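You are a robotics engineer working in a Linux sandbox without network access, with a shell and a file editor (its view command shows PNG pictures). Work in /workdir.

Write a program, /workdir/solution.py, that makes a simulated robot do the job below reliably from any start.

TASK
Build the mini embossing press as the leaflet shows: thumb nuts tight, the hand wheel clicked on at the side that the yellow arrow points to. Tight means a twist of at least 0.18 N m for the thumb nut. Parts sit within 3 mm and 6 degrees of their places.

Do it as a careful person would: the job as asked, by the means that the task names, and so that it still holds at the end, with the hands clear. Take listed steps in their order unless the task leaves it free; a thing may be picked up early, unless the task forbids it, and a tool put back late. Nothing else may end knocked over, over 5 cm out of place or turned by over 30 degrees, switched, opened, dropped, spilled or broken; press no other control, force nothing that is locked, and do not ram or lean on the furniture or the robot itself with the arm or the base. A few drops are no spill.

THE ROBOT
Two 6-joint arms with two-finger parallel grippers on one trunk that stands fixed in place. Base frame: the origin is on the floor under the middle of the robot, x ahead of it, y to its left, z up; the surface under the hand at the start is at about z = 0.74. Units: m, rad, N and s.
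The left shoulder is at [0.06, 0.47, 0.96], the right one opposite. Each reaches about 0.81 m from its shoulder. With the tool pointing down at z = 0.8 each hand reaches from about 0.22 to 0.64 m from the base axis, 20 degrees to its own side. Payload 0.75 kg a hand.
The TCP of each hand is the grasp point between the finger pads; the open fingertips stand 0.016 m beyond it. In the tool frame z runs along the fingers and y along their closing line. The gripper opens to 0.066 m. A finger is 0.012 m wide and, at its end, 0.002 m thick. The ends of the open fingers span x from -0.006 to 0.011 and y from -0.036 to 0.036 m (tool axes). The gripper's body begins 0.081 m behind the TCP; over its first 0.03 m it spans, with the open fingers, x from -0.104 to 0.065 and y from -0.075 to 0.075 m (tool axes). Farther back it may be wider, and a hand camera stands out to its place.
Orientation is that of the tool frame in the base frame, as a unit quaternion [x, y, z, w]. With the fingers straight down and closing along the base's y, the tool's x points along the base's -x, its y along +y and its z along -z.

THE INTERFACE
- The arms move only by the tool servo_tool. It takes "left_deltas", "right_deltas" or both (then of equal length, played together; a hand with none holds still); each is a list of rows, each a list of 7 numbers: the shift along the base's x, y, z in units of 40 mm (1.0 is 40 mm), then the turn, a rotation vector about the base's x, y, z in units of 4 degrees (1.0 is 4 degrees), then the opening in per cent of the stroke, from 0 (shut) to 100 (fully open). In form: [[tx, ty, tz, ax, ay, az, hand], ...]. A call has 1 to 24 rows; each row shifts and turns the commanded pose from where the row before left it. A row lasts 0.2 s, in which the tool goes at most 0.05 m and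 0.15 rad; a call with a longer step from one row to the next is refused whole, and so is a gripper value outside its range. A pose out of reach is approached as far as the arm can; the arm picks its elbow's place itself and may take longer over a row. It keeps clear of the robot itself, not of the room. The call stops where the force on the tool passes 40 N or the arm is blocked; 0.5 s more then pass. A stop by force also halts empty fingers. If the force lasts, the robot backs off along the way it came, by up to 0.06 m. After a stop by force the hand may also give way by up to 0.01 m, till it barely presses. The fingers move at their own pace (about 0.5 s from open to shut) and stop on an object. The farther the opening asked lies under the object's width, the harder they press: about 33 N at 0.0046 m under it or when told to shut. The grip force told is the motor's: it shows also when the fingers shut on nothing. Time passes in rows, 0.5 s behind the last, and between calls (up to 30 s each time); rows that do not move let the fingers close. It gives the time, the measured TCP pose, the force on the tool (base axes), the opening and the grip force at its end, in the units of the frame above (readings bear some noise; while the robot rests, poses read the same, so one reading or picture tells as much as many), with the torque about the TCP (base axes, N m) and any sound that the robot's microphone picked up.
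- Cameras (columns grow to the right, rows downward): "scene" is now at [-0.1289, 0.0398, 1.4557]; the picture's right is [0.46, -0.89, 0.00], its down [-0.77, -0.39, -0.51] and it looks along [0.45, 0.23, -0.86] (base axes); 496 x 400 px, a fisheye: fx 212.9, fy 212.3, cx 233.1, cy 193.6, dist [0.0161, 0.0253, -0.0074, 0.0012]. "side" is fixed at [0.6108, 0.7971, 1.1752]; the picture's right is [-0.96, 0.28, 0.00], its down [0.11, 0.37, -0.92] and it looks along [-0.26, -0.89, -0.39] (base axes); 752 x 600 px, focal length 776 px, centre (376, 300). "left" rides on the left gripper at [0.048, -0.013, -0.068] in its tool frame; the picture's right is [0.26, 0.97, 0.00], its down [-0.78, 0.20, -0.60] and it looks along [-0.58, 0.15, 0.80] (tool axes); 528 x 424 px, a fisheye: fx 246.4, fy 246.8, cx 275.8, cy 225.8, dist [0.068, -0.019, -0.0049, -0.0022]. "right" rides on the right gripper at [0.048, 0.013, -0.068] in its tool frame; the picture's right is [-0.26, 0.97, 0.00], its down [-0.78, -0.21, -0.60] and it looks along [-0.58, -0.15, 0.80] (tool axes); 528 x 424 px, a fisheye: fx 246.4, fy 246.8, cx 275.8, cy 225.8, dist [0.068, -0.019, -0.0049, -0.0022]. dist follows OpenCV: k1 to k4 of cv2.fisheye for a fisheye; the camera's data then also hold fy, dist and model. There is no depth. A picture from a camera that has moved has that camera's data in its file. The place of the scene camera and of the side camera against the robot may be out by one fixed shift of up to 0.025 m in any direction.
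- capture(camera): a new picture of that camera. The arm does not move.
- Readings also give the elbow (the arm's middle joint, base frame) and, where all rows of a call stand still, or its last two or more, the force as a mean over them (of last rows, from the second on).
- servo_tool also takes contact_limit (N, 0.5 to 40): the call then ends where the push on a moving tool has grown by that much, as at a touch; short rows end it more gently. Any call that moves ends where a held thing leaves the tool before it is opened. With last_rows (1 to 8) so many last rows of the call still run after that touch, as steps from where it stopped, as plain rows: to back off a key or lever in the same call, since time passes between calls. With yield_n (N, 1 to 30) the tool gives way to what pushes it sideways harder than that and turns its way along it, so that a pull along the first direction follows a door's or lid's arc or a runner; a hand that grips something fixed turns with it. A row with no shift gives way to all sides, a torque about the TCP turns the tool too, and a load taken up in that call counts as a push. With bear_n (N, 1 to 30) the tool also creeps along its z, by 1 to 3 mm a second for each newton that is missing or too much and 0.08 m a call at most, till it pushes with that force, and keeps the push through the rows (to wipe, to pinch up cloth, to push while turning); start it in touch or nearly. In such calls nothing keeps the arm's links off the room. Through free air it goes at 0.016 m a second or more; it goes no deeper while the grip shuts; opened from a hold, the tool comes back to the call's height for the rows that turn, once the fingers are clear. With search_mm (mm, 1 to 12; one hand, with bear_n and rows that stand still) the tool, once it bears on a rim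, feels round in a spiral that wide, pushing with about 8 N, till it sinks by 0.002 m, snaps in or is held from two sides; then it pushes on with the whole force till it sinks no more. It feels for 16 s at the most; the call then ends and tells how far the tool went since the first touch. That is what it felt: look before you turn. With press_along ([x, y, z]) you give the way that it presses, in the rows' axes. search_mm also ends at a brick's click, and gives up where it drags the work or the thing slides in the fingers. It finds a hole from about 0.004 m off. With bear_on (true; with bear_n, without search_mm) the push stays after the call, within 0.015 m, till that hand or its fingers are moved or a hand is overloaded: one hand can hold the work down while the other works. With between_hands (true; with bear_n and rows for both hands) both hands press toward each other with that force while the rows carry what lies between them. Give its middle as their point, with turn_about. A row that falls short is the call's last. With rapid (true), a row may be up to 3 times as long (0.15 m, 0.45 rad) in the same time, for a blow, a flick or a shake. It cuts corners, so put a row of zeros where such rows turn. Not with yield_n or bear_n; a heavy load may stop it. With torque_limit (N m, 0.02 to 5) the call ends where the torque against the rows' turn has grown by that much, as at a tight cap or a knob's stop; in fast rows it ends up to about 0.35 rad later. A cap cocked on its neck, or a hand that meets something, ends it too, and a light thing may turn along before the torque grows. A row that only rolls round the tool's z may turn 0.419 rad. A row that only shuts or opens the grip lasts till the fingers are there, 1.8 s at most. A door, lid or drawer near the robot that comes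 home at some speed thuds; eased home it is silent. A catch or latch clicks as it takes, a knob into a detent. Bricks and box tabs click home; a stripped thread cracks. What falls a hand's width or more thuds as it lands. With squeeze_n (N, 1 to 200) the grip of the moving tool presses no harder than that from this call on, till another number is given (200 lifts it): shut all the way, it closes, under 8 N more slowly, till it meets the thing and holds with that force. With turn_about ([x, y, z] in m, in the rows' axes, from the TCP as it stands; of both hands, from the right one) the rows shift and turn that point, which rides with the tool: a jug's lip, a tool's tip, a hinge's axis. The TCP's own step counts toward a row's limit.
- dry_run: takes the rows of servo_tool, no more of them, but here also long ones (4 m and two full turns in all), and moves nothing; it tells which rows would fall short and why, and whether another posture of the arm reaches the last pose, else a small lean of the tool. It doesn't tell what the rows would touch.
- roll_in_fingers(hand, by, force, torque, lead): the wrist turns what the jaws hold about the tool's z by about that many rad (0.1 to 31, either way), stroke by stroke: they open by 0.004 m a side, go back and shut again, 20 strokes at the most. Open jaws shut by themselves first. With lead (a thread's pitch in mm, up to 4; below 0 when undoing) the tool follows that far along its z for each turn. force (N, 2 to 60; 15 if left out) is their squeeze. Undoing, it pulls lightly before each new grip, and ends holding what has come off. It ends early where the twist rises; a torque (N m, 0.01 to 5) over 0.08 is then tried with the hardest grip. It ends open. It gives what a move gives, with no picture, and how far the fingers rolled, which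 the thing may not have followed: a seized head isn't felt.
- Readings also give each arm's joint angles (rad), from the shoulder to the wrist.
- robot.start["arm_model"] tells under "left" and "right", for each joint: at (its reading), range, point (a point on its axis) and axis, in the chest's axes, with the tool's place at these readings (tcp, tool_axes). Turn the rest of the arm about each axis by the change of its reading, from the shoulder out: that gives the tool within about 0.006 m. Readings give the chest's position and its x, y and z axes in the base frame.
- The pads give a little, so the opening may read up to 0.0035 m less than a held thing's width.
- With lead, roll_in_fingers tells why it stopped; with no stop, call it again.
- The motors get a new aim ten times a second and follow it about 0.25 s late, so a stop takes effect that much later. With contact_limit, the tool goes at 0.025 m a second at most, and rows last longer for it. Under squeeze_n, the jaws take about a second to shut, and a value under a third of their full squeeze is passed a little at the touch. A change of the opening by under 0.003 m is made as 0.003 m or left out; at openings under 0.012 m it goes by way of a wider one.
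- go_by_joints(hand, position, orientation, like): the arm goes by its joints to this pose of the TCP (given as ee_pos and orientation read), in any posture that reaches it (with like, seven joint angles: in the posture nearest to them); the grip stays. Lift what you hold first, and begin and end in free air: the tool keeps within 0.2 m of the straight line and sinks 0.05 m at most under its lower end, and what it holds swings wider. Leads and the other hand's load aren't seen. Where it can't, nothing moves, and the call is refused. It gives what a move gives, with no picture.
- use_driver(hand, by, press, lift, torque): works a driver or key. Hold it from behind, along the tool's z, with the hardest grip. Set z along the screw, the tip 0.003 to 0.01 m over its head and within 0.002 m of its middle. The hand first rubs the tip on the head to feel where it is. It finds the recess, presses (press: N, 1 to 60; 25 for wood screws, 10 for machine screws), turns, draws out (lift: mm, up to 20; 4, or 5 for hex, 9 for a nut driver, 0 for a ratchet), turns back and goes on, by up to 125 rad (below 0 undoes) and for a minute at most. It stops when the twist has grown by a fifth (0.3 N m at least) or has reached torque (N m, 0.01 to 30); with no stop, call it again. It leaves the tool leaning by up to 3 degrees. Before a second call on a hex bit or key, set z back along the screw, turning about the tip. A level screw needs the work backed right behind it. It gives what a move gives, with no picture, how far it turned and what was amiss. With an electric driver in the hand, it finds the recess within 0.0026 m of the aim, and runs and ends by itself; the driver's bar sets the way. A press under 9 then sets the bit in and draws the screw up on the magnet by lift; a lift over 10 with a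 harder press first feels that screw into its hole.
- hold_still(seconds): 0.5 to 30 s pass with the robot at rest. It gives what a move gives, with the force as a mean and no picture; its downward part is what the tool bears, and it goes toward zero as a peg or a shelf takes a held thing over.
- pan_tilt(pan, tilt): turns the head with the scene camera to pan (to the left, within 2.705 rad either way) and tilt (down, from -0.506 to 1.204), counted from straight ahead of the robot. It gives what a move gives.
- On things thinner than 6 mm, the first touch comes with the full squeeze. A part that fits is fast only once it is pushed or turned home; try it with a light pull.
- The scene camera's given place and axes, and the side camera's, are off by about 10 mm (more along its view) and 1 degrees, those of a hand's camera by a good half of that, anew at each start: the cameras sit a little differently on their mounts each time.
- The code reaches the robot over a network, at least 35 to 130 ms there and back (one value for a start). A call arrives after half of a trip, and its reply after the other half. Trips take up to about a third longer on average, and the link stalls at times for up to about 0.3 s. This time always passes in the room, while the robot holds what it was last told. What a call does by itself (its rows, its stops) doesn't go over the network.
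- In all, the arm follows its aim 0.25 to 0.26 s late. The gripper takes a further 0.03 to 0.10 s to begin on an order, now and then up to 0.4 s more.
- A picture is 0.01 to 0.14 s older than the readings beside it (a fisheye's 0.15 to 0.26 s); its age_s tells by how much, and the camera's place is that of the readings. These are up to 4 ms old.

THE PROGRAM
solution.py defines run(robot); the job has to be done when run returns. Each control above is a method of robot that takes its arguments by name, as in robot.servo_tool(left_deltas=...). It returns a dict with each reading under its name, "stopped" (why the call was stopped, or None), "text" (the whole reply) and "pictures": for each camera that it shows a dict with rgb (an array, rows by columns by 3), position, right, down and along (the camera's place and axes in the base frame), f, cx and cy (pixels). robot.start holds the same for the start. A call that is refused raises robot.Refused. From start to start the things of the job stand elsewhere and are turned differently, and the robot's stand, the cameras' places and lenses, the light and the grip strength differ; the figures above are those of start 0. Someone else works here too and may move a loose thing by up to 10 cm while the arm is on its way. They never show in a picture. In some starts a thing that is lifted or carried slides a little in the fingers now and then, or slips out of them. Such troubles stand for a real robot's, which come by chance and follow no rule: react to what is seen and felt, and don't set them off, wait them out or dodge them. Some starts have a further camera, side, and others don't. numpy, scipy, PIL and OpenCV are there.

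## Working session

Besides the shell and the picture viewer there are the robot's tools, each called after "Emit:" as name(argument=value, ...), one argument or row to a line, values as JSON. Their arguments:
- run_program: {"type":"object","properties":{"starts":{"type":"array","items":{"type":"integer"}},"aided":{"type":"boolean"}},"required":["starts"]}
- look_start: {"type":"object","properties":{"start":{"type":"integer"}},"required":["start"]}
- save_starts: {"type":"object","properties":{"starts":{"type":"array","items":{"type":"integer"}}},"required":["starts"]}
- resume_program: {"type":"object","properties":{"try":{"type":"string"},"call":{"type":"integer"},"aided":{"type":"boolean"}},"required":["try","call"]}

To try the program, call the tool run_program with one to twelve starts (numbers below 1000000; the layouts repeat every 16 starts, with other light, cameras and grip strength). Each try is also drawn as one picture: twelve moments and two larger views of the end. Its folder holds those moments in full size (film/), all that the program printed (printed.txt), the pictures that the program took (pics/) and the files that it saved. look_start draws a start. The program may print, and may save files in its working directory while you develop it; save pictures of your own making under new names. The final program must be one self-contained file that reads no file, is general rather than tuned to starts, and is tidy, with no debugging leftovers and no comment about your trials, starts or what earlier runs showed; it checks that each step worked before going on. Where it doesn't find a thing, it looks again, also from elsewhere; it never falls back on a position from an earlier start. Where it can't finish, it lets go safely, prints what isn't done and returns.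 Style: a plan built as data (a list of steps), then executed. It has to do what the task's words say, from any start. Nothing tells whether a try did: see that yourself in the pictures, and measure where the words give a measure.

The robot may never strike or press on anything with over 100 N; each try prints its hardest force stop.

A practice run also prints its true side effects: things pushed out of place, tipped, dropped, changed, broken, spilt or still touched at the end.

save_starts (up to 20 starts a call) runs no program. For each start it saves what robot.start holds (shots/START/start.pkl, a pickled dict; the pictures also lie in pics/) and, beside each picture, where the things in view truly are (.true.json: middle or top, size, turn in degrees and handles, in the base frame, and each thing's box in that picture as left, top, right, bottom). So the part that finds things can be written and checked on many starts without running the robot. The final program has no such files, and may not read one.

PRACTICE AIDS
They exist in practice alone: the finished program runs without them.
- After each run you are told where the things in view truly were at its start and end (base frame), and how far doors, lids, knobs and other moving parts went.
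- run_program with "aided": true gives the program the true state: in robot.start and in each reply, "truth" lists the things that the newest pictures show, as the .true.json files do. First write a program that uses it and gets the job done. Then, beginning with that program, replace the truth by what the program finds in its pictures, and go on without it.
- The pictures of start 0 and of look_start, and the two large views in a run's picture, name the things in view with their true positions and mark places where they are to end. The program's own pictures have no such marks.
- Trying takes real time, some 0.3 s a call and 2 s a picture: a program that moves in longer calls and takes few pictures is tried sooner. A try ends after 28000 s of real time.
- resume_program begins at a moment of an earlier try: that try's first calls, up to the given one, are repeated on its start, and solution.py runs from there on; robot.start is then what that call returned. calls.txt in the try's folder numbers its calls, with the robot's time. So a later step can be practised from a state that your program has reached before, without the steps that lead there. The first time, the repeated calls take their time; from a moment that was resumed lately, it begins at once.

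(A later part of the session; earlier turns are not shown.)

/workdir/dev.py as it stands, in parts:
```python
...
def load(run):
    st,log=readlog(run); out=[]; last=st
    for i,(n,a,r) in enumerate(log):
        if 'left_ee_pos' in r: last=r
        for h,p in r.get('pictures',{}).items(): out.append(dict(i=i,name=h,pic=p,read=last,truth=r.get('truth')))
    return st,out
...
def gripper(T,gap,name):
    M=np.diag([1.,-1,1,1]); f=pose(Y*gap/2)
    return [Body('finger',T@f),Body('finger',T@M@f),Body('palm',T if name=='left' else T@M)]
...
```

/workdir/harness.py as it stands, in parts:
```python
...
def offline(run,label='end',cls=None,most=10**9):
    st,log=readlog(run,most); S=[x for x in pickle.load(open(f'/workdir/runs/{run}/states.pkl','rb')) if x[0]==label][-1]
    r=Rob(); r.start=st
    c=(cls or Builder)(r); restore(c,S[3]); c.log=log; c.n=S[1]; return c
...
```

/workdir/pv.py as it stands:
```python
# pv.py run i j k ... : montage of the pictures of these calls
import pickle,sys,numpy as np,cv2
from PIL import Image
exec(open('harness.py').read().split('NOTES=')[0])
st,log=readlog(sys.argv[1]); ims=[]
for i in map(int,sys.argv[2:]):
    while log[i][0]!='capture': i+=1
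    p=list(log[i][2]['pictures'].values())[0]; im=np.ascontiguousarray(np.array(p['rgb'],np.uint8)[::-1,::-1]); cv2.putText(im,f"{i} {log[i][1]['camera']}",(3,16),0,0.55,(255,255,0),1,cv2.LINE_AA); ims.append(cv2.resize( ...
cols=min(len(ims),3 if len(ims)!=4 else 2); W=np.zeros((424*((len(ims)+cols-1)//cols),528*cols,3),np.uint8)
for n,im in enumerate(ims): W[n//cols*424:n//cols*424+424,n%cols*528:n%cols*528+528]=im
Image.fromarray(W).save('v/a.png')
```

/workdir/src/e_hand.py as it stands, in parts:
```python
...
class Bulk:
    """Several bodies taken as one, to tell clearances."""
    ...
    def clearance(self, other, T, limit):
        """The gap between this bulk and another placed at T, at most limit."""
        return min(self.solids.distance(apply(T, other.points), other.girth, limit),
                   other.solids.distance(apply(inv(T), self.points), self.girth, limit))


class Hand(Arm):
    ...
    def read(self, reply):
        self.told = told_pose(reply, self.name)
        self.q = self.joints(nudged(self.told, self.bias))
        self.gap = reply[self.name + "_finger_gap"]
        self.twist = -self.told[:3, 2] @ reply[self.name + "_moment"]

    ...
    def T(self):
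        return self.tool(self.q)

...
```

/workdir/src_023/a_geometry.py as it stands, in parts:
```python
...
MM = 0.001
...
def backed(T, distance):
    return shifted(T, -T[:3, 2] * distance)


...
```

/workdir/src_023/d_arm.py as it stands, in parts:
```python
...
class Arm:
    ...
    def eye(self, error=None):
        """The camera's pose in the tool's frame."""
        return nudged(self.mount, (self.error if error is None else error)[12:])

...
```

View /workdir/v/a.png

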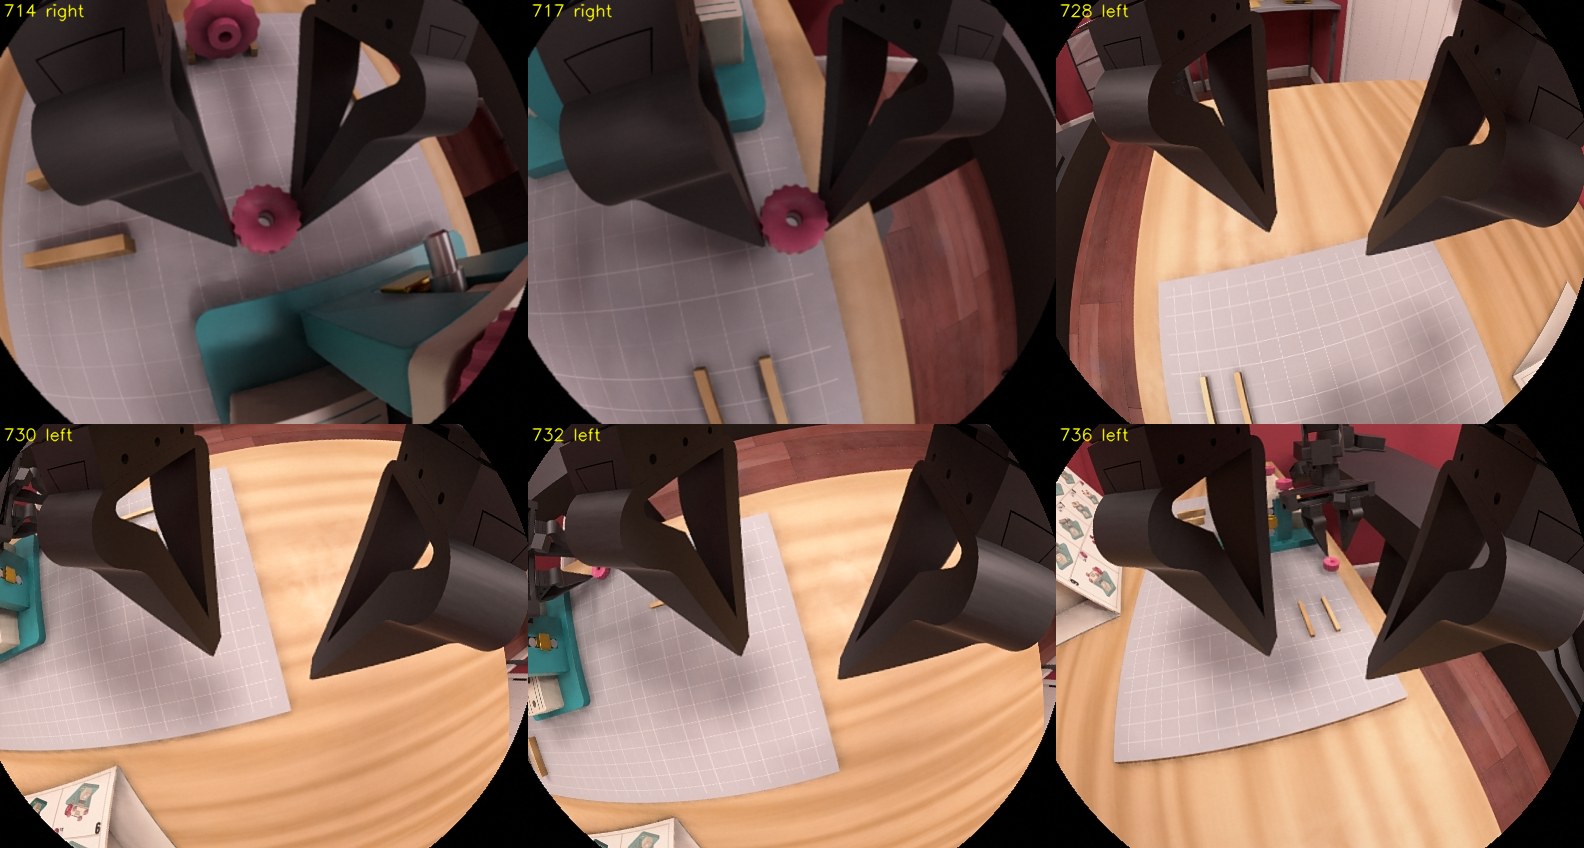

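```bash
cd /workdir; cat > t81.py <<'E'
from dev import *
c=offline('024_start64',14,most=740)
S=pickle.load(open('runs/024_start64/states.pkl','rb'))
for l,n,t,s in S:
    if l in (13,14,15): T=[T for k,T,cc in s['things'] if k=='base'][0]; print(l,T[:3,3]*1000,np.degrees(np.arctan2(T[1,0],T[0,0])))
h=c.hands[1]
h.read(c.log[720][2]); T=h.T
for d in range(0,50,5):
    g=h.gripper(backed(T,d*MM),h.gap)
    print(d,[(b.kind,min((round(1000*float(Bulk([t]).clearance(Bulk([b]),np.eye(4),0.05)),1),t.kind) for t in c.things if t.carrier and t.kind!='cradles')) for b in g])
E
OMP_NUM_THREADS=1 python t81.py; sed -n 1,60p src/a_geometry.py | head -5; grep -n "def distance" -A22 src/a_geometry.py; grep -n "def done" -A25 src/a_geometry.py
```

```text
13 [392.49   4.3  767.06] -0.6510550237268714
14 [391.51   4.59 766.37] -0.7536920736127765
15 [384.76  -2.56 766.46] 6.142077822126607
0 [('finger', (12.0, 'frame')), ('finger', (50.0, 'bed')), ('palm', (6.9, 'nut'))]
5 [('finger', (11.2, 'frame')), ('finger', (50.0, 'bed')), ('palm', (4.0, 'nut'))]
10 [('finger', (9.4, 'frame')), ('finger', (50.0, 'bed')), ('palm', (3.6, 'nut'))]
15 [('finger', (8.6, 'bridge')), ('finger', (50.0, 'bed')), ('palm', (2.1, 'nut'))]
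20 [('finger', (6.9, 'bridge')), ('finger', (50.0, 'bed')), ('palm', (0.2, 'nut'))]
25 [('finger', (5.4, 'bridge')), ('finger', (50.0, 'bed')), ('palm', (0.2, 'nut'))]
30 [('finger', (3.2, 'nut')), ('finger', (50.0, 'bed')), ('palm', (0.2, 'nut'))]
35 [('finger', (2.3, 'nut')), ('finger', (50.0, 'bed')), ('palm', (0.2, 'nut'))]
40 [('finger', (1.4, 'nut')), ('finger', (50.0, 'bed')), ('palm', (0.2, 'nut'))]
45 [('finger', (-0.1, 'nut')), ('finger', (50.0, 'bed')), ('palm', (2.4, 'nut'))]
import collections
import contextlib
import functools
import itertools

240:    def distance(self, points, girth, limit):
241-        """The least distance from the points (balls of that girth) to the solids, at most limit."""
242-        girth = np.broadcast_to(girth, len(points))
243-        gap2 = dot(points, points)[:, None] - 2 * points @ self.centres.T + dot(self.centres, self.centres)
244-        i, j = np.nonzero(gap2 < (self.reaches + limit + girth[:, None]) ** 2)
245-        outside = np.einsum("pkd,pd->pk", self.normals[j], points[i]) - self.offsets[j]
246-        return (outside.max(1, initial=-1) - girth[i]).min(initial=limit)
193:    def done(self):
194-        s = np.array(self.samples)
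195-        self.point, self.tangent, self.n1, self.n2 = s[:, :3] * MM, s[:, 3:6], s[:, 6:9], s[:, 9:12]
196-        self.radius, self.length = s[:, 12] * MM, s[:, 13] * MM
197-        self.kind, self.paint = s[:, 14].astype(int), s[:, 15].astype(int)
198-        normals, offsets, centres, reaches = (np.array(v) for v in zip(*self.solids))
199-        self.convex = Solids(normals, offsets * MM, centres * MM, reaches * MM)
200-        hard = (self.kind != MARK) & (self.radius < 6 * MM)
201-        self.hull, self.girth = self.point[hard], self.radius[hard]
202-        self.middle = (self.hull.min(0) + self.hull.max(0)) / 2
203-        self.reach = (np.linalg.norm(self.hull - self.middle, axis=1) + self.girth).max()
204-        return self
205-
206-
207-class Solids:
208-    """A set of convex solids, each a list of planes with a sphere round it."""
209-
210-    def __init__(self, normals, offsets, centres, reaches):
211-        self.normals, self.offsets, self.centres, self.reaches = normals, offsets, centres, reaches
212-
213-    def moved(self, T, grow=0.0):
214-        normals = self.normals @ T[:3, :3].T
215-        return Solids(normals, self.offsets + normals @ T[:3, 3] + grow,
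216-                      apply(T, self.centres), self.reaches + 2 * grow)
217-
218-    @staticmethod
```

```bash
cd /workdir; grep -n "MARK 7 " runs/024_start68/notes.txt; awk '/MARK 7 /{f=1} f' runs/024_start68/notes.txt | grep -v "trim\|swoop" | cut -c1-200 | head -130
```

```text
162:MARK 7 262 582.9 cpu 80 00:13 275
MARK 7 262 582.9 cpu 80 00:13 275
STEP block (0, -48, 38.2) ['left30'] 1.2 583 262
  locate block 0.45 0.02 [0. 0. 0.] [0. 0. 0.] True
TROUBLE the block is not where it should be 266      self.take(hops[0])     ~~~~~~~~~^^^^^^^^^   File "solution.py", line 1886, in take     self.pinch(hop)     ~~~~~~~~~~^^^^^   File "solution.py", li
  lacking {'block': 1}
  lacking {} 14
STEP block (0, -48, 38.2) ['left30'] 1.16 658 297
  locate block 0.85 0.85 [ 0.61 -0.21 -1.6 ] [-0.49 -0.9  -1.06] False
  locate block 0.84 0.84 [-0.18  0.02 -1.32] [-1.04 -0.22  0.62] False
  gap 23.0 23.9
  locate block 0.83 0.83 [0.52 0.13 2.74] [ 1.75 -1.8  -0.11] False
  locate block 0.84 0.84 [-0.11  0.12  0.8 ] [0.15 0.95 0.1 ] False
  observer 0.85
  measure 1 0.78 [0.78 0.85] [-0.3   0.04  0.43] [-0.02  1.61  0.03] [-0.36 -0.08 -0.39]
  measure 1 0.78 [0.78 0.83] [-0.13  0.01 -0.08] [ 0.03  0.82 -0.14] [-0.49  0.11  0.31]
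   dip [-1.12  0.87 44.23] [0.15 0.59 0.05]
  measure 1 0.75 [0.75 0.83] [ 0.03 -0.06 -0.3 ] [-0.02 -0.29 -0.05] [ 0.37 -0.   -0.33]
  entered 0 [-1.11  0.82 44.09] [ 0.05  0.3  -0.01]
  advance 38.1 [-0.98  0.06 35.64] [ 0.4   0.07 -0.02]
  advance 21.6 [-1.22 -0.25 20.9 ] [ 0.25 -0.18 -0.05]
  advance 8.0 [-1.32  0.42  7.44] [ 0.1  -0.06 -0.07]
   shove 13.0 [ 0.02 -9.16 -1.29]
   shove 0.0 [-3.96 -1.6  -1.62]
  measure 1 0.77 [0.77 0.83] [-0.86 -0.78  0.34] [-2.1  -0.25 -0.51] [-0.46 -0.03  0.47]
  seated [-0.41 -0.48  0.21] [-2.5  -0.24 -0.59]
FORCED
   STOPPED 344 stopped in row 7 (left hand): the arm was blocked; the commanded pose is now the measured one
TROUBLE stopped in row 7 (left hand): the arm was blocked; the commanded pose is now the measured one 344 , goal)     ~~~~~~~~~~^^^^^^^^^^^^   File "solution.py", line 1283, in slide     self.follow(h
  lacking {}
  lacking {} 14
MARK 8 377 829.0 cpu 99 00:20 275
STEP block (0, 48, 38.2) ['left42'] 3.9 829 377
  locate block 0.72 0.27 [ 0.14  0.3  -0.15] [-2.09  2.14 -2.32] True
  locate block 0.84 0.84 [-0.09  0.06  0.07] [-0.2  1.2  0.6] False
  gap 23.0 32.0
  lacking {}
  lacking {} 14
STEP block (0, 48, 38.2) ['left6', 'left48'] 5.64 935 426
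  locate block 0.58 0.21 [-0.65  1.93 -3.56] [-1.38 -1.77 -0.91] True
  locate block 0.65 0.6 [-0.54  1.71 -1.74] [-0.7  -0.05  0.57] True
   STOPPED 436 stopped in row 1 (left hand): the force on the tool passed its limit at 40 N (the readings are from after the stop); the commanded pose is now the measured one
TROUBLE stopped in row 1 (left hand): the force on the tool passed its limit at 40 N (the readings are from after the stop); the commanded pose is now the measured one 436  "solution.py", line 1886, i
  lacking {}
  lacking {} 14
STEP block (0, 48, 38.2) ['left6', 'left54'] 8.39 1048 470
  locate block 0.47 0.46 [ 0.73 -1.6   0.06] [-2.01  1.68  1.57] True
  locate block 0.57 0.44 [-0.67  2.65  3.52] [-5.85  5.2  -0.42] True
TROUBLE the block has been moved 477      self.take(hops[0])     ~~~~~~~~~^^^^^^^^^   File "solution.py", line 1886, in take     self.pinch(hop)     ~~~~~~~~~~^^^^^   File "solution.py", line 1877, in
  lacking {}
  lacking {} 14
STEP block (0, 48, 38.2) ['left6', 'left54'] 6.85 1145 510
  locate block 0.58 0.42 [-0.02  1.57 -2.97] [-0.11 -1.52 -1.36] True
  locate block 0.65 0.65 [ 0.2  -0.12  0.32] [ 0.38 -0.01 -0.34] True
  gap 23.0 24.5
  locate block 0.62 0.59 [-1.41 -2.37  4.15] [ 8.13 -5.55  0.14] True
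  locate block 0.69 0.55 [-0.34  2.15 -5.74] [-7.18  0.12 -0.38] True
  locate block 0.59 0.59 [ 1.61 -3.82 -0.11] [-2.15  0.24  0.63] True
STEP block (0, 48, 38.2) ['left54'] 2.31 1201 530
  locate block 0.58 0.18 [ 2.65  0.78 -0.41] [ 0.98 -1.31  0.46] True
  locate block 0.66 0.65 [-0.2   0.15  0.39] [ 1.16 -2.02 -0.76] True
  gap 24.0 23.9
  locate block 0.66 0.63 [-0.18 -0.05 -3.05] [-0.01 -4.74  0.03] True
  locate block 0.63 0.46 [-0.73 -0.13  2.82] [ -1.98 -14.4    0.2 ] True
  observer 0.99
  measure 13 0.53 [0.66 0.48] [ 1.37 -0.09 -0.41] [-0.2  -0.46 -0.04] [-0.73  0.07 -0.19]
  measure 1 0.58 [0.72 0.58] [-0.18  0.38  0.18] [ 0.22 -0.24 -0.2 ] [0.44 0.05 0.05]
   dip [ 0.6  -1.3  50.99] [-0.46 -0.2  -0.09]
  advance 58.0 [-0.37 -0.85 57.74] [-0.27  0.33  0.18]
  measure 13 0.54 [0.37 0.48] [-0.4  -0.13  0.09] [0.01 0.39 0.07] [-0.3   0.27  0.53]
   dip [ 0.48 -0.52 50.62] [-0.36  0.13  0.2 ]
  advance 58.0 [ 0.67  1.09 59.17] [0.13 0.05 0.07]
  measure 1 0.56 [0.75 0.56] [0.65 0.13 0.01] [-0.03  0.05 -0.06] [ 0.29 -0.2  -0.35]
   dip [ 0.79 -1.11 50.99] [-0.3  -0.25  0.31]
  advance 58.0 [ 0.62 -0.12 56.15] [ 0.31  0.39 -0.13]
  measure 1 0.56 [0.73 0.56] [-0.31 -0.09 -0.02] [ 0.11 -0.08  0.07] [-0.07 -0.01  0.28]
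   dip [ 0.91  0.03 50.41] [-0.23 -0.28  0.18]
  advance 58.0 [-0.05  0.1  56.72] [ 0.22  0.24 -0.2 ]
  measure 1 0.55 [0.73 0.55] [-0.02  0.13 -0.03] [-0.02 -0.14  0.  ] [ 0.26 -0.09 -0.08]
   dip [-0.23 -0.69 50.87] [-0.19 -0.17 -0.16]
  advance 58.0 [-0.17  0.86 57.64] [-0.   -0.01  0.09]
  measure 1 0.57 [0.73 0.57] [-0.03 -0.05  0.2 ] [-0.18 -0.68 -0.04] [-0.14  0.13  0.15]
   dip [ 1.07 -0.89 50.74] [-0.22 -0.23  0.19]
  advance 58.0 [ 0.85 -1.58 58.41] [ 0.08 -0.21 -0.13]
  measure 1 0.56 [0.74 0.56] [-0.29 -0.04 -0.11] [ 0.    0.25 -0.02] [-0.13  0.12 -0.02]
   dip [ 0.56 -0.31 50.55] [-0.39 -0.09 -0.01]
  advance 58.0 [-0.25  0.36 53.64] [ 0.23 -0.07  0.03]
  measure 13 0.53 [0.37 0.42] [ 0.48  0.11 -0.14] [0.23 0.19 0.04] [ 0.31 -0.16 -0.07]
   dip [ 0.41 -1.33 50.64] [-0.39 -0.43 -0.32]
  advance 58.0 [-0.75  0.44 57.64] [0.   0.06 0.03]
  measure 1 0.57 [0.74 0.57] [-0.36 -0.11  0.2 ] [-0.23 -0.28 -0.  ] [-0.18 -0.05 -0.08]
   dip [ 0.9  -0.01 50.77] [-0.11  0.2   0.12]
  advance 58.0 [ 1.14 -0.28 57.78] [ 0.2   0.11 -0.2 ]
  measure 1 0.56 [0.73 0.56] [ 0.61 -0.02 -0.16] [ 0.07  0.59 -0.05] [ 0.03  0.02 -0.04]
   dip [ 0.02 -0.11 51.19] [-0.45 -0.5  -0.09]
  advance 58.0 [ 0.92 -1.11 56.92] [0.26 0.16 0.17]
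  measure 13 0.53 [0.37 0.49] [-0.3   0.02 -0.01] [-0.09 -0.69  0.11] [0.04 0.04 0.23]
   dip [ 1.24 -2.39 50.67] [-0.55 -0.16 -0.09]
  advance 58.0 [ 0.17  0.46 55.58] [ 0.45 -0.25  0.23]
  measure 13 0.54 [0.39 0.49] [0.11 0.07 0.15] [ 0.07 -0.63 -0.07] [-0.01  0.01 -0.13]
   dip [ 0.66  0.25 50.79] [-0.03 -0.28 -0.18]
  advance 58.0 [ 0.03  0.7  56.04] [ 0.14  0.42 -0.17]
  measure 1 0.57 [0.76 0.57] [0.05 0.   0.01] [-0.05 -0.11 -0.07] [ 0.02 -0.01 -0.15]
   dip [-0.25 -1.18 51.19] [-0.48 -0.16  0.16]
  advance 58.0 [ 0.74  0.48 57.89] [ 0.3  -0.34 -0.1 ]
  measure 1 0.58 [0.75 0.58] [-0.19  0.01 -0.06] [0.08 0.78 0.  ] [-0.11  0.15 -0.02]
   dip [ 1.02 -1.3  50.93] [-0.15 -0.08  0.02]
  advance 58.0 [-0.65  0.39 57.61] [-0.01 -0.06 -0.27]
  measure 1 0.59 [0.74 0.59] [-0.17 -0.01  0.04] [ 0.11  0.41 -0.03] [-0.12 -0.29  0.06]
TROUBLE the block does not go in 664      return getattr(self, step.action)(hops[0], step)            ~~~~~~~~~~~~~~~~~~~~~~~~~~^^^^^^^^^^^^^^^   File "solution.py", line 2178, in slide_home     self.
  lacking {}
  lacking {} 14
STEP block (0, 48, 38.2) ['left54'] 3.04 1612 702
  locate block 0.68 0.2 [-0.09  1.49  2.61] [ 0.2  -2.95 -1.29] True
  locate block 0.66 0.65 [ 0.64 -0.14 -0.53] [ 1.29 -3.63  0.54] True
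  gap 24.0 23.9
  locate block 0.66 0.54 [-2.39 -0.05 -4.4 ] [-0.09  9.18  0.06] True
  locate block 0.65 0.37 [ 0.24  0.14 -2.6 ] [ 0.63  3.1  -0.13] True
  observer 0.96
  measure 10 0.58 [0.63 0.58] [-1.16  0.28  2.41] [-0.39 -1.91  0.09] [-2.08  2.29  1.2 ]
  measure 13 0.52 [0.39 0.46] [ 0.74 -0.15  0.08] [-0.05 -0.36 -0.01] [ 1.84 -2.06 -0.87]
   dip [ 0.76 -0.47 51.03] [-0.18  0.31  0.14]
  advance 58.0 [ 0.4  -0.31 56.34] [0.09 0.1  0.17]
  measure 13 0.53 [0.34 0.47] [-0.25 -0.02 -0.14] [-0.1   0.32 -0.08] [ 0.01 -0.16  0.01]
   dip [ 1.2  -0.5  51.08] [-0.41 -0.58 -0.23]
  advance 58.0 [ 0.46  2.11 55.06] [0.1  0.06 0.43]
  measure 13 0.53 [0.34 0.51] [ 0.71  0.02 -0.14] [0.03 0.03 0.03] [ 1.53 -1.73 -1.02]
   dip [ 1.22 -1.3  51.4 ] [-0.22 -0.14 -0.11]
  advance 58.0 [-0.11 -0.38 56.22] [ 0.09 -0.13 -0.19]
  measure 13 0.54 [0.31 0.49] [ 0.89 -0.09 -0.26] [ 0.13  1.18 -0.05] [-0.01  2.49 -0.43]
   dip [ 1.69 -0.11 52.24] [-0.28 -0.56 -0.42]
```

```bash
cd /workdir; for r in runs/02[34]_*; do grep -A4 "shove 1[0-9]\|shove [5-9]" $r/notes.txt | grep "shove [1-9]\|seated" | tr -d '\n' | sed 's/   */ /g; s/shove/\nshove/g' | cut -c1-100 | sed "s|^shove|${r#runs/} |"; done | grep -v '^ *$'
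```

```text
023_start49  13.0 [ 0.25 -9.03 0.18] seated [-0.53 -0.89 0.05] [0.17 0.13 0.13] 
023_start49  13.0 [-0.46 9.66 2.18] seated [-0.5 0.8 -0. ] [-0.61 -0.21 0.57]
023_start50  13.0 [ 0.01 -9.3 2.08] seated [-0.22 -0.73 0.28] [ 0.84 -0.19 -0.01] 
023_start50  13.0 [-3.03 9.68 1.68] seated [-0.03 0.81 -0.01] [-1.18 0.01 -0.61]
023_start51  13.0 [-0.61 -9.36 1.78] 
023_start51  13.0 [-1.75 9.67 -1. ] seated [-0.71 0.76 0.46] [ 0.86 -0.69 -0.49]
023_start53  13.0 [ 1.22 -8.61 -0.88] seated [ 0.25 -0.85 0.08] [-0.31 -0.49 -0.21] 
023_start53  13.0 [-0.33 8.91 1.64] seated [-0.58 0.67 0.4 ] [ 0.79 -0.19 -0.69]
023_start54  13.0 [ -0.07 -10.38 2.37] seated [ 0.35 -0.94 0.28] [ 0.19 -0.72 -0. ]
023_start57  13.0 [-1.81 -9.66 -0.7 ] seated [-0.73 -0.56 -0.11] [ 1.13 0.59 -0.03] 
023_start57  13.0 [-0.1 8.73 1.46] seated [-0.16 0.45 2.07] [-1.92 -0.75 -0.61]
023_start58  13.0 [ 1.56 -10.14 -0.16] seated [ 0.88 -1.17 0.11] [-0.71 -0.54 0.24] 
023_start58  13.0 [-1.23 10.05 0.21] seated [-0.33 0.95 -1.16] [ 1.35 -0.31 -0.56]
023_start59  13.0 [-1.22 -8.71 4.27] seated [-0.13 -0.09 2.11] [2.08 0.26 0.01] 
023_start59  13.0 [-4.08 9.18 0.7 ] seated [-0.34 0.28 -0.06] [-2.32 -0.07 -1.13]
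023_start62  13.0 [ 0.64 -9.26 1.04] seated [-0.35 -1.04 0.24] [1.12 0.29 0.36] 
023_start62  13.0 [-0.69 8.6 1.76] seated [-0.49 1. 0.5 ] [ 0.44 -0.12 -0.05]
023_start63  13.0 [-0.23 -9.25 0.96] seated [-0.16 -0.66 -0.02] [ 0.17 -0.8 0.27] 
023_start63  13.0 [ 1.94 9. -0.74] seated [0.48 0.71 0.03] [-1.34 0.38 0.16]
024_start64  13.0 [ 2.34 -10.03 0.45] seated [-0.09 -0.7 0.76] [ 1.38 -0.55 -0.05] 
024_start64  13.0 [-0.95 10.13 0.5 ] seated [-0.81 0.67 -0.02] [-1.45 -0.4 -0.38]
024_start65  13.0 [ 0.63 -9.25 -1.44] seated [ 0.43 -0.88 0.38] [-0.13 -0.95 0.27] 
024_start65  13.0 [-0.26 9.29 -0.09] seated [-0.32 0.72 0.04] [-0.58 -1.1 -0.34]
024_start68  13.0 [ 0.02 -9.16 -1.29] seated [-0.41 -0.48 0.21] [-2.5 -0.24 -0.59]
024_start69  13.0 [ 1.03 -9.53 -1.22] seated [ 0.32 -0.92 0.13] [-0.52 0.22 -0.04] 
024_start69  13.0 [-0.39 8.8 1.6 ] seated [-0.6 0.53 1.26] [-0.91 -0.14 0.76]
024_start70  13.0 [-1.08 -9.48 -1.65] seated [0.25 0.34 0.28] [ 0.83 -0.67 -0.12] 
024_start70  13.0 [-0.79 9.24 1.68] seated [-0.56 1.05 0.92] [ 0.74 -0.21 -0. ]
024_start71  13.0 [ 3.67 -10.29 0.21] seated [ 0.39 -0.97 -0.22] [-0.09 -0.31 -0.35] 
024_start71  13.0 [-4.14 8.86 1.26] seated [0.3 0.53 1.61] [-3.09 -0.8 -0.35]
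024_start72  13.0 [ 1.02 -9.7 0.71] seated [-0.68 -0.24 0.66] [-0.85 -0.15 0.13] 
024_start72  13.0 [ 0.78 11.12 -1.47] seated [-0.15 0.02 -0.3 ] [ 0.96 0.05 -0.26]
024_start73  13.0 [-2.67 -9.34 -1.43] seated [-0.55 -0.58 0.15] [ 0.81 0.22 -0.05] 
024_start73  13.0 [-1.59 9.52 0.1 ] seated [-0.36 0.86 -0.16] [ 0.38 -0.14 0.4 ]
024_start75  13.0 [-1.82 -9.06 2.51] seated [ 0.07 -0.12 1.92] [ 2.51 -0.51 0.24] 
024_start75  13.0 [1.28 9.33 0.41] seated [-0.07 0.59 0.09] [ 0.09 0.31 -0.66]
024_start76  13.0 [ 2.66 -9.94 -0.77] seated [ 0.5 -0.73 0.86] [1.44 0.06 0.06] 
024_start76  13.0 [-1.08 9.38 -0.74] seated [-0.3 0.42 0.49] [ 0.8 -0.39 -0.56]
024_start77  13.0 [-1.47 -8.95 1.92] seated [-0.33 -0.57 2.17] [ 1.32 -0.54 0.41] 
024_start77  13.0 [-2.01 9.84 -0. ] seated [-0.66 0.95 -0.68] [ 2.04 -0.61 0.19]
024_start79  13.0 [-1.31 -8.84 1.68] seated [-0.09 -0.98 -1.4 ] [-0.91 0.31 0.01] 
024_start79  13.0 [ 1.94 9.5 -1.08] seated [-0.14 0.53 0.15] [ 0.5 0.33 -0.06]
```

```bash
cd /workdir; cat src/f_search.py; cat t60.py; grep -n capture runs/024_start68/calls.txt | awk -F'[ :]+' '$1>375 && $1<560' | cut -c1-60 | awk '{printf "%s ", $0; if (NR%4==0) print ""}' | cut -c1-220
```

```text
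# ---------------------------------------------------------------- finding things in pictures

KIT = dict(leaflet=1, frame=2, bridge=1, bed=2, wheel=1, nut=4, block=2, rubber=1, steel=1)
UPRIGHT = np.eye(3)
ON_SIDE, ON_END, UPSIDE_DOWN = about(0, np.pi / 2), about(1, np.pi / 2), about(0, np.pi)
# For each kind: the ways it may lie, each with the turns (degrees) to try about the vertical.
HALF_TURN, FULL_TURN = range(0, 180, 30), range(0, 360, 30)
POSTURES = dict(
    base=[(UPRIGHT, range(0, 180, 20))],
    board=[(UPRIGHT, range(0, 180, 6))],
    leaflet=[(about(1, 29 * DEG), range(-28, 29, 4))],
    frame=[(UPRIGHT, HALF_TURN), (ON_SIDE, FULL_TURN), (ON_END, FULL_TURN)],
    bridge=[(UPRIGHT, HALF_TURN), (about(1, 0.3), FULL_TURN), (about(1, 0.6), FULL_TURN), (about(0, 0.25), FULL_TURN)],
    bed=[(UPRIGHT, range(0, 180, 22)), (ON_SIDE, HALF_TURN), (ON_END, HALF_TURN)],
    wheel=[(UPRIGHT, FULL_TURN), (ON_SIDE, [0]), (ON_SIDE.T, [0])],
    nut=[(UPRIGHT, [0]), (ON_SIDE, FULL_TURN)],
    block=[(UPRIGHT, HALF_TURN), (ON_SIDE, HALF_TURN), (ON_END, HALF_TURN)],
    rubber=[(UPRIGHT, range(0, 180, 20))],
    steel=[(UPRIGHT, range(0, 360, 20))],
)
CELL = 4 * MM
GUESSED = sigmas([0.02, 0.02, 0.008], [0.2, 0.2, 0.5])
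SEEN, SURE, CLEARLY_SEEN = 0.45, 0.55, 0.72
# Things that look much the same when turned about, and how they are then turned.
NEAR_TWINS = dict(base=pose(R=about(2, np.pi)), steel=pose(R=about(2, np.pi)),
                  wheel=pose(-36 * MM * Y, about(2, np.pi)), nut=pose(4.3 * MM * Z, UPSIDE_DOWN))


def ground(low, high, z):
    """A level lattice of points."""
    axes = np.arange(low[0], high[0], CELL), np.arange(low[1], high[1], CELL), [z]
    return np.stack(np.meshgrid(*axes, indexing="ij"), -1)[:, :, 0]


def rotations_of(kind, postures=POSTURES):
    return [about(2, turn * DEG) @ R for R, turns in postures[kind] for turn in turns]


def lying(kind, R, place, level=BOARD_TOP):
    """The pose of a part that lies at a level with this rotation, its middle over this place."""
    shape = SHAPES[kind]
    lowest = (shape.hull @ R[2] - shape.girth).min()
    level = TABLE_TOP if kind in ("board", "leaflet") else level
    return pose(np.r_[(place - R @ shape.middle)[:2], level - lowest], R)


def agreement(views, lattice, colour, known):
    """How well the views agree that each point has this colour."""
    points = lattice.reshape(-1, 3)
    votes, voters = np.full(len(points), 0.05 * np.log(0.1)), np.full(len(points), 0.05)
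    for view in views:
        weight = view.sees(points, known) / (1 + (np.linalg.norm(points - view.T[:3, 3], axis=1) / 0.35) ** 2)
        votes += weight * np.log(0.1 + 0.9 * view.chance(view.project(points), COLOURS.index(colour)))
        voters += weight
    return np.exp(votes / voters).reshape(lattice.shape[:2])


def guesses_at(kind, views, low, high, known, count, level=BOARD_TOP):
    """The poses in which a part would best fill the space that has its colour, and no more than that."""
    shape = SHAPES[kind]
    rotations = rotations_of(kind)
    top = level + 16 * MM if kind in ("base", "leaflet") else Body(kind, lying(kind, rotations[0], Z, level)).hull()[:, 2].max()
    lattices = [ground(low, high, level + share * (top - level)) for share in (0.2, 0.5, 0.8)]
    slices = [agreement(views, lattice, shape.colour, known) for lattice in lattices]
    half = (int(shape.reach / CELL) + 3) * CELL
    scores = []
    for R in rotations:
        solids = shape.convex.moved(lying(kind, R, np.zeros(3), level), 1.5 * MM if kind != "leaflet" else CELL)
        cuts = [solids.contain(ground([-half] * 2, [half + CELL / 2] * 2, lattice[0, 0, 2])) for lattice in lattices]
        cores = np.array(cuts, float)
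        rims = np.array([cv2.dilate(core, np.ones((7, 7))) for core in cores]) * (1 - cores.max(0))
        kernels = cores / cores.sum() - 0.7 * rims / rims.sum()
        scores.append(sum(cv2.filter2D(cut, -1, kernel) for cut, kernel in zip(slices, kernels)))
    scores, ups, guesses = np.array(scores), np.array(rotations)[:, 2], []
    while len(guesses) < count and scores.max() > 0.05:
        k, i, j = np.unravel_index(scores.argmax(), scores.shape)
        guesses.append(Body(kind, lying(kind, rotations[k], lattices[0][i, j], level), GUESSED))
        near = np.linalg.norm(lattices[0] - lattices[0][i, j], axis=-1) < 0.6 * shape.reach
        scores[:, near] *= np.where(ups @ ups[k] > 0.999, 0.85, 0.95)[:, None]
        scores[k, near] = 0
    return guesses


def clearest(views, body, known, count):
    """The views that show most of a body."""
    def shown(view):
        return view.sees(body.hull()[::5], known).sum() / np.linalg.norm(view.T[:3, 3] - body.middle()) ** 2
    return [view for view in sorted(views, key=shown, reverse=True)[:count] if shown(view) > 0]


def confirm(body, views, known):
    """Fit a guess to the pictures, and tell how well it matches them."""
    views = clearest(views, body, known, 4)
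    wide = np.clip(body.shape.reach / MM / 4, 6, 20)
    for reaches in ((wide, wide * 0.7, 4), (wide * 0.7, 4, 3, 2)):
        quality = match(fit(views, [body] + body.riders, [body], reaches, known + body.riders)) if views else 0
        if quality < SURE / 2:
            break
    return quality


def plausible(body, known):
    """A part cannot be sunk into the table or another part, nor be one of those drawn on the leaflet."""
    if body.kind not in KIT or body.kind == "leaflet":
        return True
    points, girth, core = body.hull(), body.shape.girth, body.solids().centres[0]
    return (points[:, 2] - girth).min() > TABLE_TOP - 6 * MM and not any(
        thing.solids().distance(points, girth, 1) < 3 * MM if thing.kind == "leaflet" else thing.solids().contain(core)
        for thing in known if thing.kind in KIT)


def right_way_round(body, views, known):
    if body.kind not in NEAR_TWINS:
        return body
    twin = Body(body.kind, body.T @ NEAR_TWINS[body.kind])
    rivals = body.loosen(5 * MM, 0.1), twin.loosen(5 * MM, 0.1)
    views = clearest(views, body, known, 8)
    return max(rivals, key=lambda rival: match(fit(views, [rival], [rival], (4, 3, 2), known)))


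def find(kind, count, views, low, high, known, level=BOARD_TOP):
    """Up to `count` things of a kind within an area, besides those known.
    Where the best guess is a doubtful one, every other posture is tried in its place."""
    def best_of(guesses):
        tried = [(confirm(guess, views, known + found), guess) for guess in guesses]
        return max((pair for pair in tried if plausible(pair[1], known + found)), key=lambda pair: pair[0], default=(0, None))

    found = []
    while len(found) < count:
        quality, body = best_of(guesses_at(kind, views, low, high, known + found, 14, level))
        if kind in KIT and 0.4 < quality < 0.85:
            quality, body = best_of([body] + [Body(kind, lying(kind, R, body.middle(), level), GUESSED) for R in rotations_of(kind)])
        if quality < SURE:
            break
        found.append(right_way_round(body, views, known + found))
    return found


# t60.py run label kind call... : edges of the believed part in these pictures
from dev import *
run,label,kind=sys.argv[1:4]
c=offline(run,int(label)); ims=[]; labs=[]
for i in map(int,sys.argv[4:]):
    while c.log[i][0]!='capture': i+=1
    h=c.hands[HANDS.index(c.log[i][1]['camera'])]; j=i
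    while c.log[j][0]=='capture': j-=1
    for g in c.hands: g.read(c.log[j][2])
    v=View(c.log[i][2]['pictures'][h.name],h); v.gap=h.gap; v.beside=[]; c.mask_fingers(v,MM)
    b=min(c.loose(kind),key=lambda b:np.linalg.norm(b.middle()-h.T[:3,3])); T=b.T
    S=[Edges(v,b,c.things)]; S[0].search(4); q0=match(S); ims.append(draw(v,S,2)); labs.append(f'{i} before {q0:.2f} '+str(np.round(S[0].support())))
    b.loosen([4*MM,4*MM,2*MM],np.array([.7,.7,4])*MM/b.shape.reach); S=fit([v],[b],[b],(14,9,5,3,2),c.things); ims.append(draw(v,S,2)); labs.append(f'after {match(S):.2f} '+str(between(T,b.T)*np.r_[1e3,1e3,1e3,57,57,57])); b.T=T
mont(ims,2,'v/a.png',780,labs)
377:377 829.1 s capture 381:381 847.8 s capture 384:384 851.6 s capture 399:399 882.9 s capture 
401:401 885.3 s capture 403:403 890.6 s capture 405:405 895.1 s capture 407:407 898.5 s capture 
409:409 901.1 s capture 411:411 903.8 s capture 413:413 906.8 s capture 415:415 910.2 s capture 
417:417 914.1 s capture 420:420 924.8 s capture 422:422 929.5 s capture 424:424 932.7 s capture 
426:426 935.5 s capture 429:429 969.1 s capture 431:431 971.0 s capture 442:442 990.2 s capture 
444:444 994.7 s capture 446:446 998.1 s capture 448:448 1000.8 s capture 450:450 1003.5 s capture 
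453:453 1013.8 s capture 455:455 1016.2 s capture 457:457 1019.2 s capture 459:459 1022.6 s capture 
461:461 1026.5 s capture 464:464 1037.0 s capture 466:466 1041.6 s capture 468:468 1044.8 s capture 
470:470 1047.7 s capture 473:473 1076.7 s capture 477:477 1082.2 s capture 483:483 1092.5 s capture 
485:485 1094.9 s capture 487:487 1100.2 s capture 489:489 1104.6 s capture 491:491 1108.1 s capture 
493:493 1110.7 s capture 495:495 1113.4 s capture 497:497 1116.6 s capture 499:499 1120.0 s capture 
501:501 1123.8 s capture 504:504 1134.3 s capture 506:506 1139.0 s capture 508:508 1142.2 s capture 
510:510 1145.0 s capture 513:513 1176.3 s capture 516:516 1180.0 s capture 523:523 1190.6 s capture 
525:525 1193.8 s capture 530:530 1201.4 s capture 534:534 1222.8 s capture 537:537 1226.5 s capture 
543:543 1235.2 s capture 546:546 1244.8 s capture 548:548 1250.4 s capture 549:549 1250.6 s capture 
552:552 1256.8 s capture 553:553 1257.0 s capture 
```

```bash
cd /workdir; python pv.py 024_start68 380 383 428 430 512 515 522 533 542; awk '/MARK 7 /{f=1} f' runs/024_start68/notes.txt | grep -v "trim\|swoop\|dip\|advance\|measure" | cut -c1-200 | tail -22
```

```text
  File "solution.py", line 2495, in perform
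    raise last
  File "solution.py", line 2490, in perform
    return self.attempt(step)
           ~~~~~~~~~~~~^^^^^^
  File "solution.py", line 2473, in attempt
    self.take(hops[0])
    ~~~~~~~~~^^^^^^^^^
  File "solution.py", line 1886, in take
    self.pinch(hop)
    ~~~~~~~~~~^^^^^
  File "solution.py", line 1875, in pinch
    self.locate_resting([self.snap(hand)], part, doubt)
    ~~~~~~~~~~~~~~~~~~~^^^^^^^^^^^^^^^^^^^^^^^^^^^^^^^^
  File "solution.py", line 1851, in locate_resting
    self.locate(views, thing, ring(1.5 * doubt))
    ~~~~~~~~~~~^^^^^^^^^^^^^^^^^^^^^^^^^^^^^^^^^
  File "solution.py", line 1847, in locate
    raise Trouble("the " + thing.kind + " is not where it should be")
<run_path>.Trouble: the block is not where it should be

MARK end 873 2064.3 cpu 295 00:51 275
```

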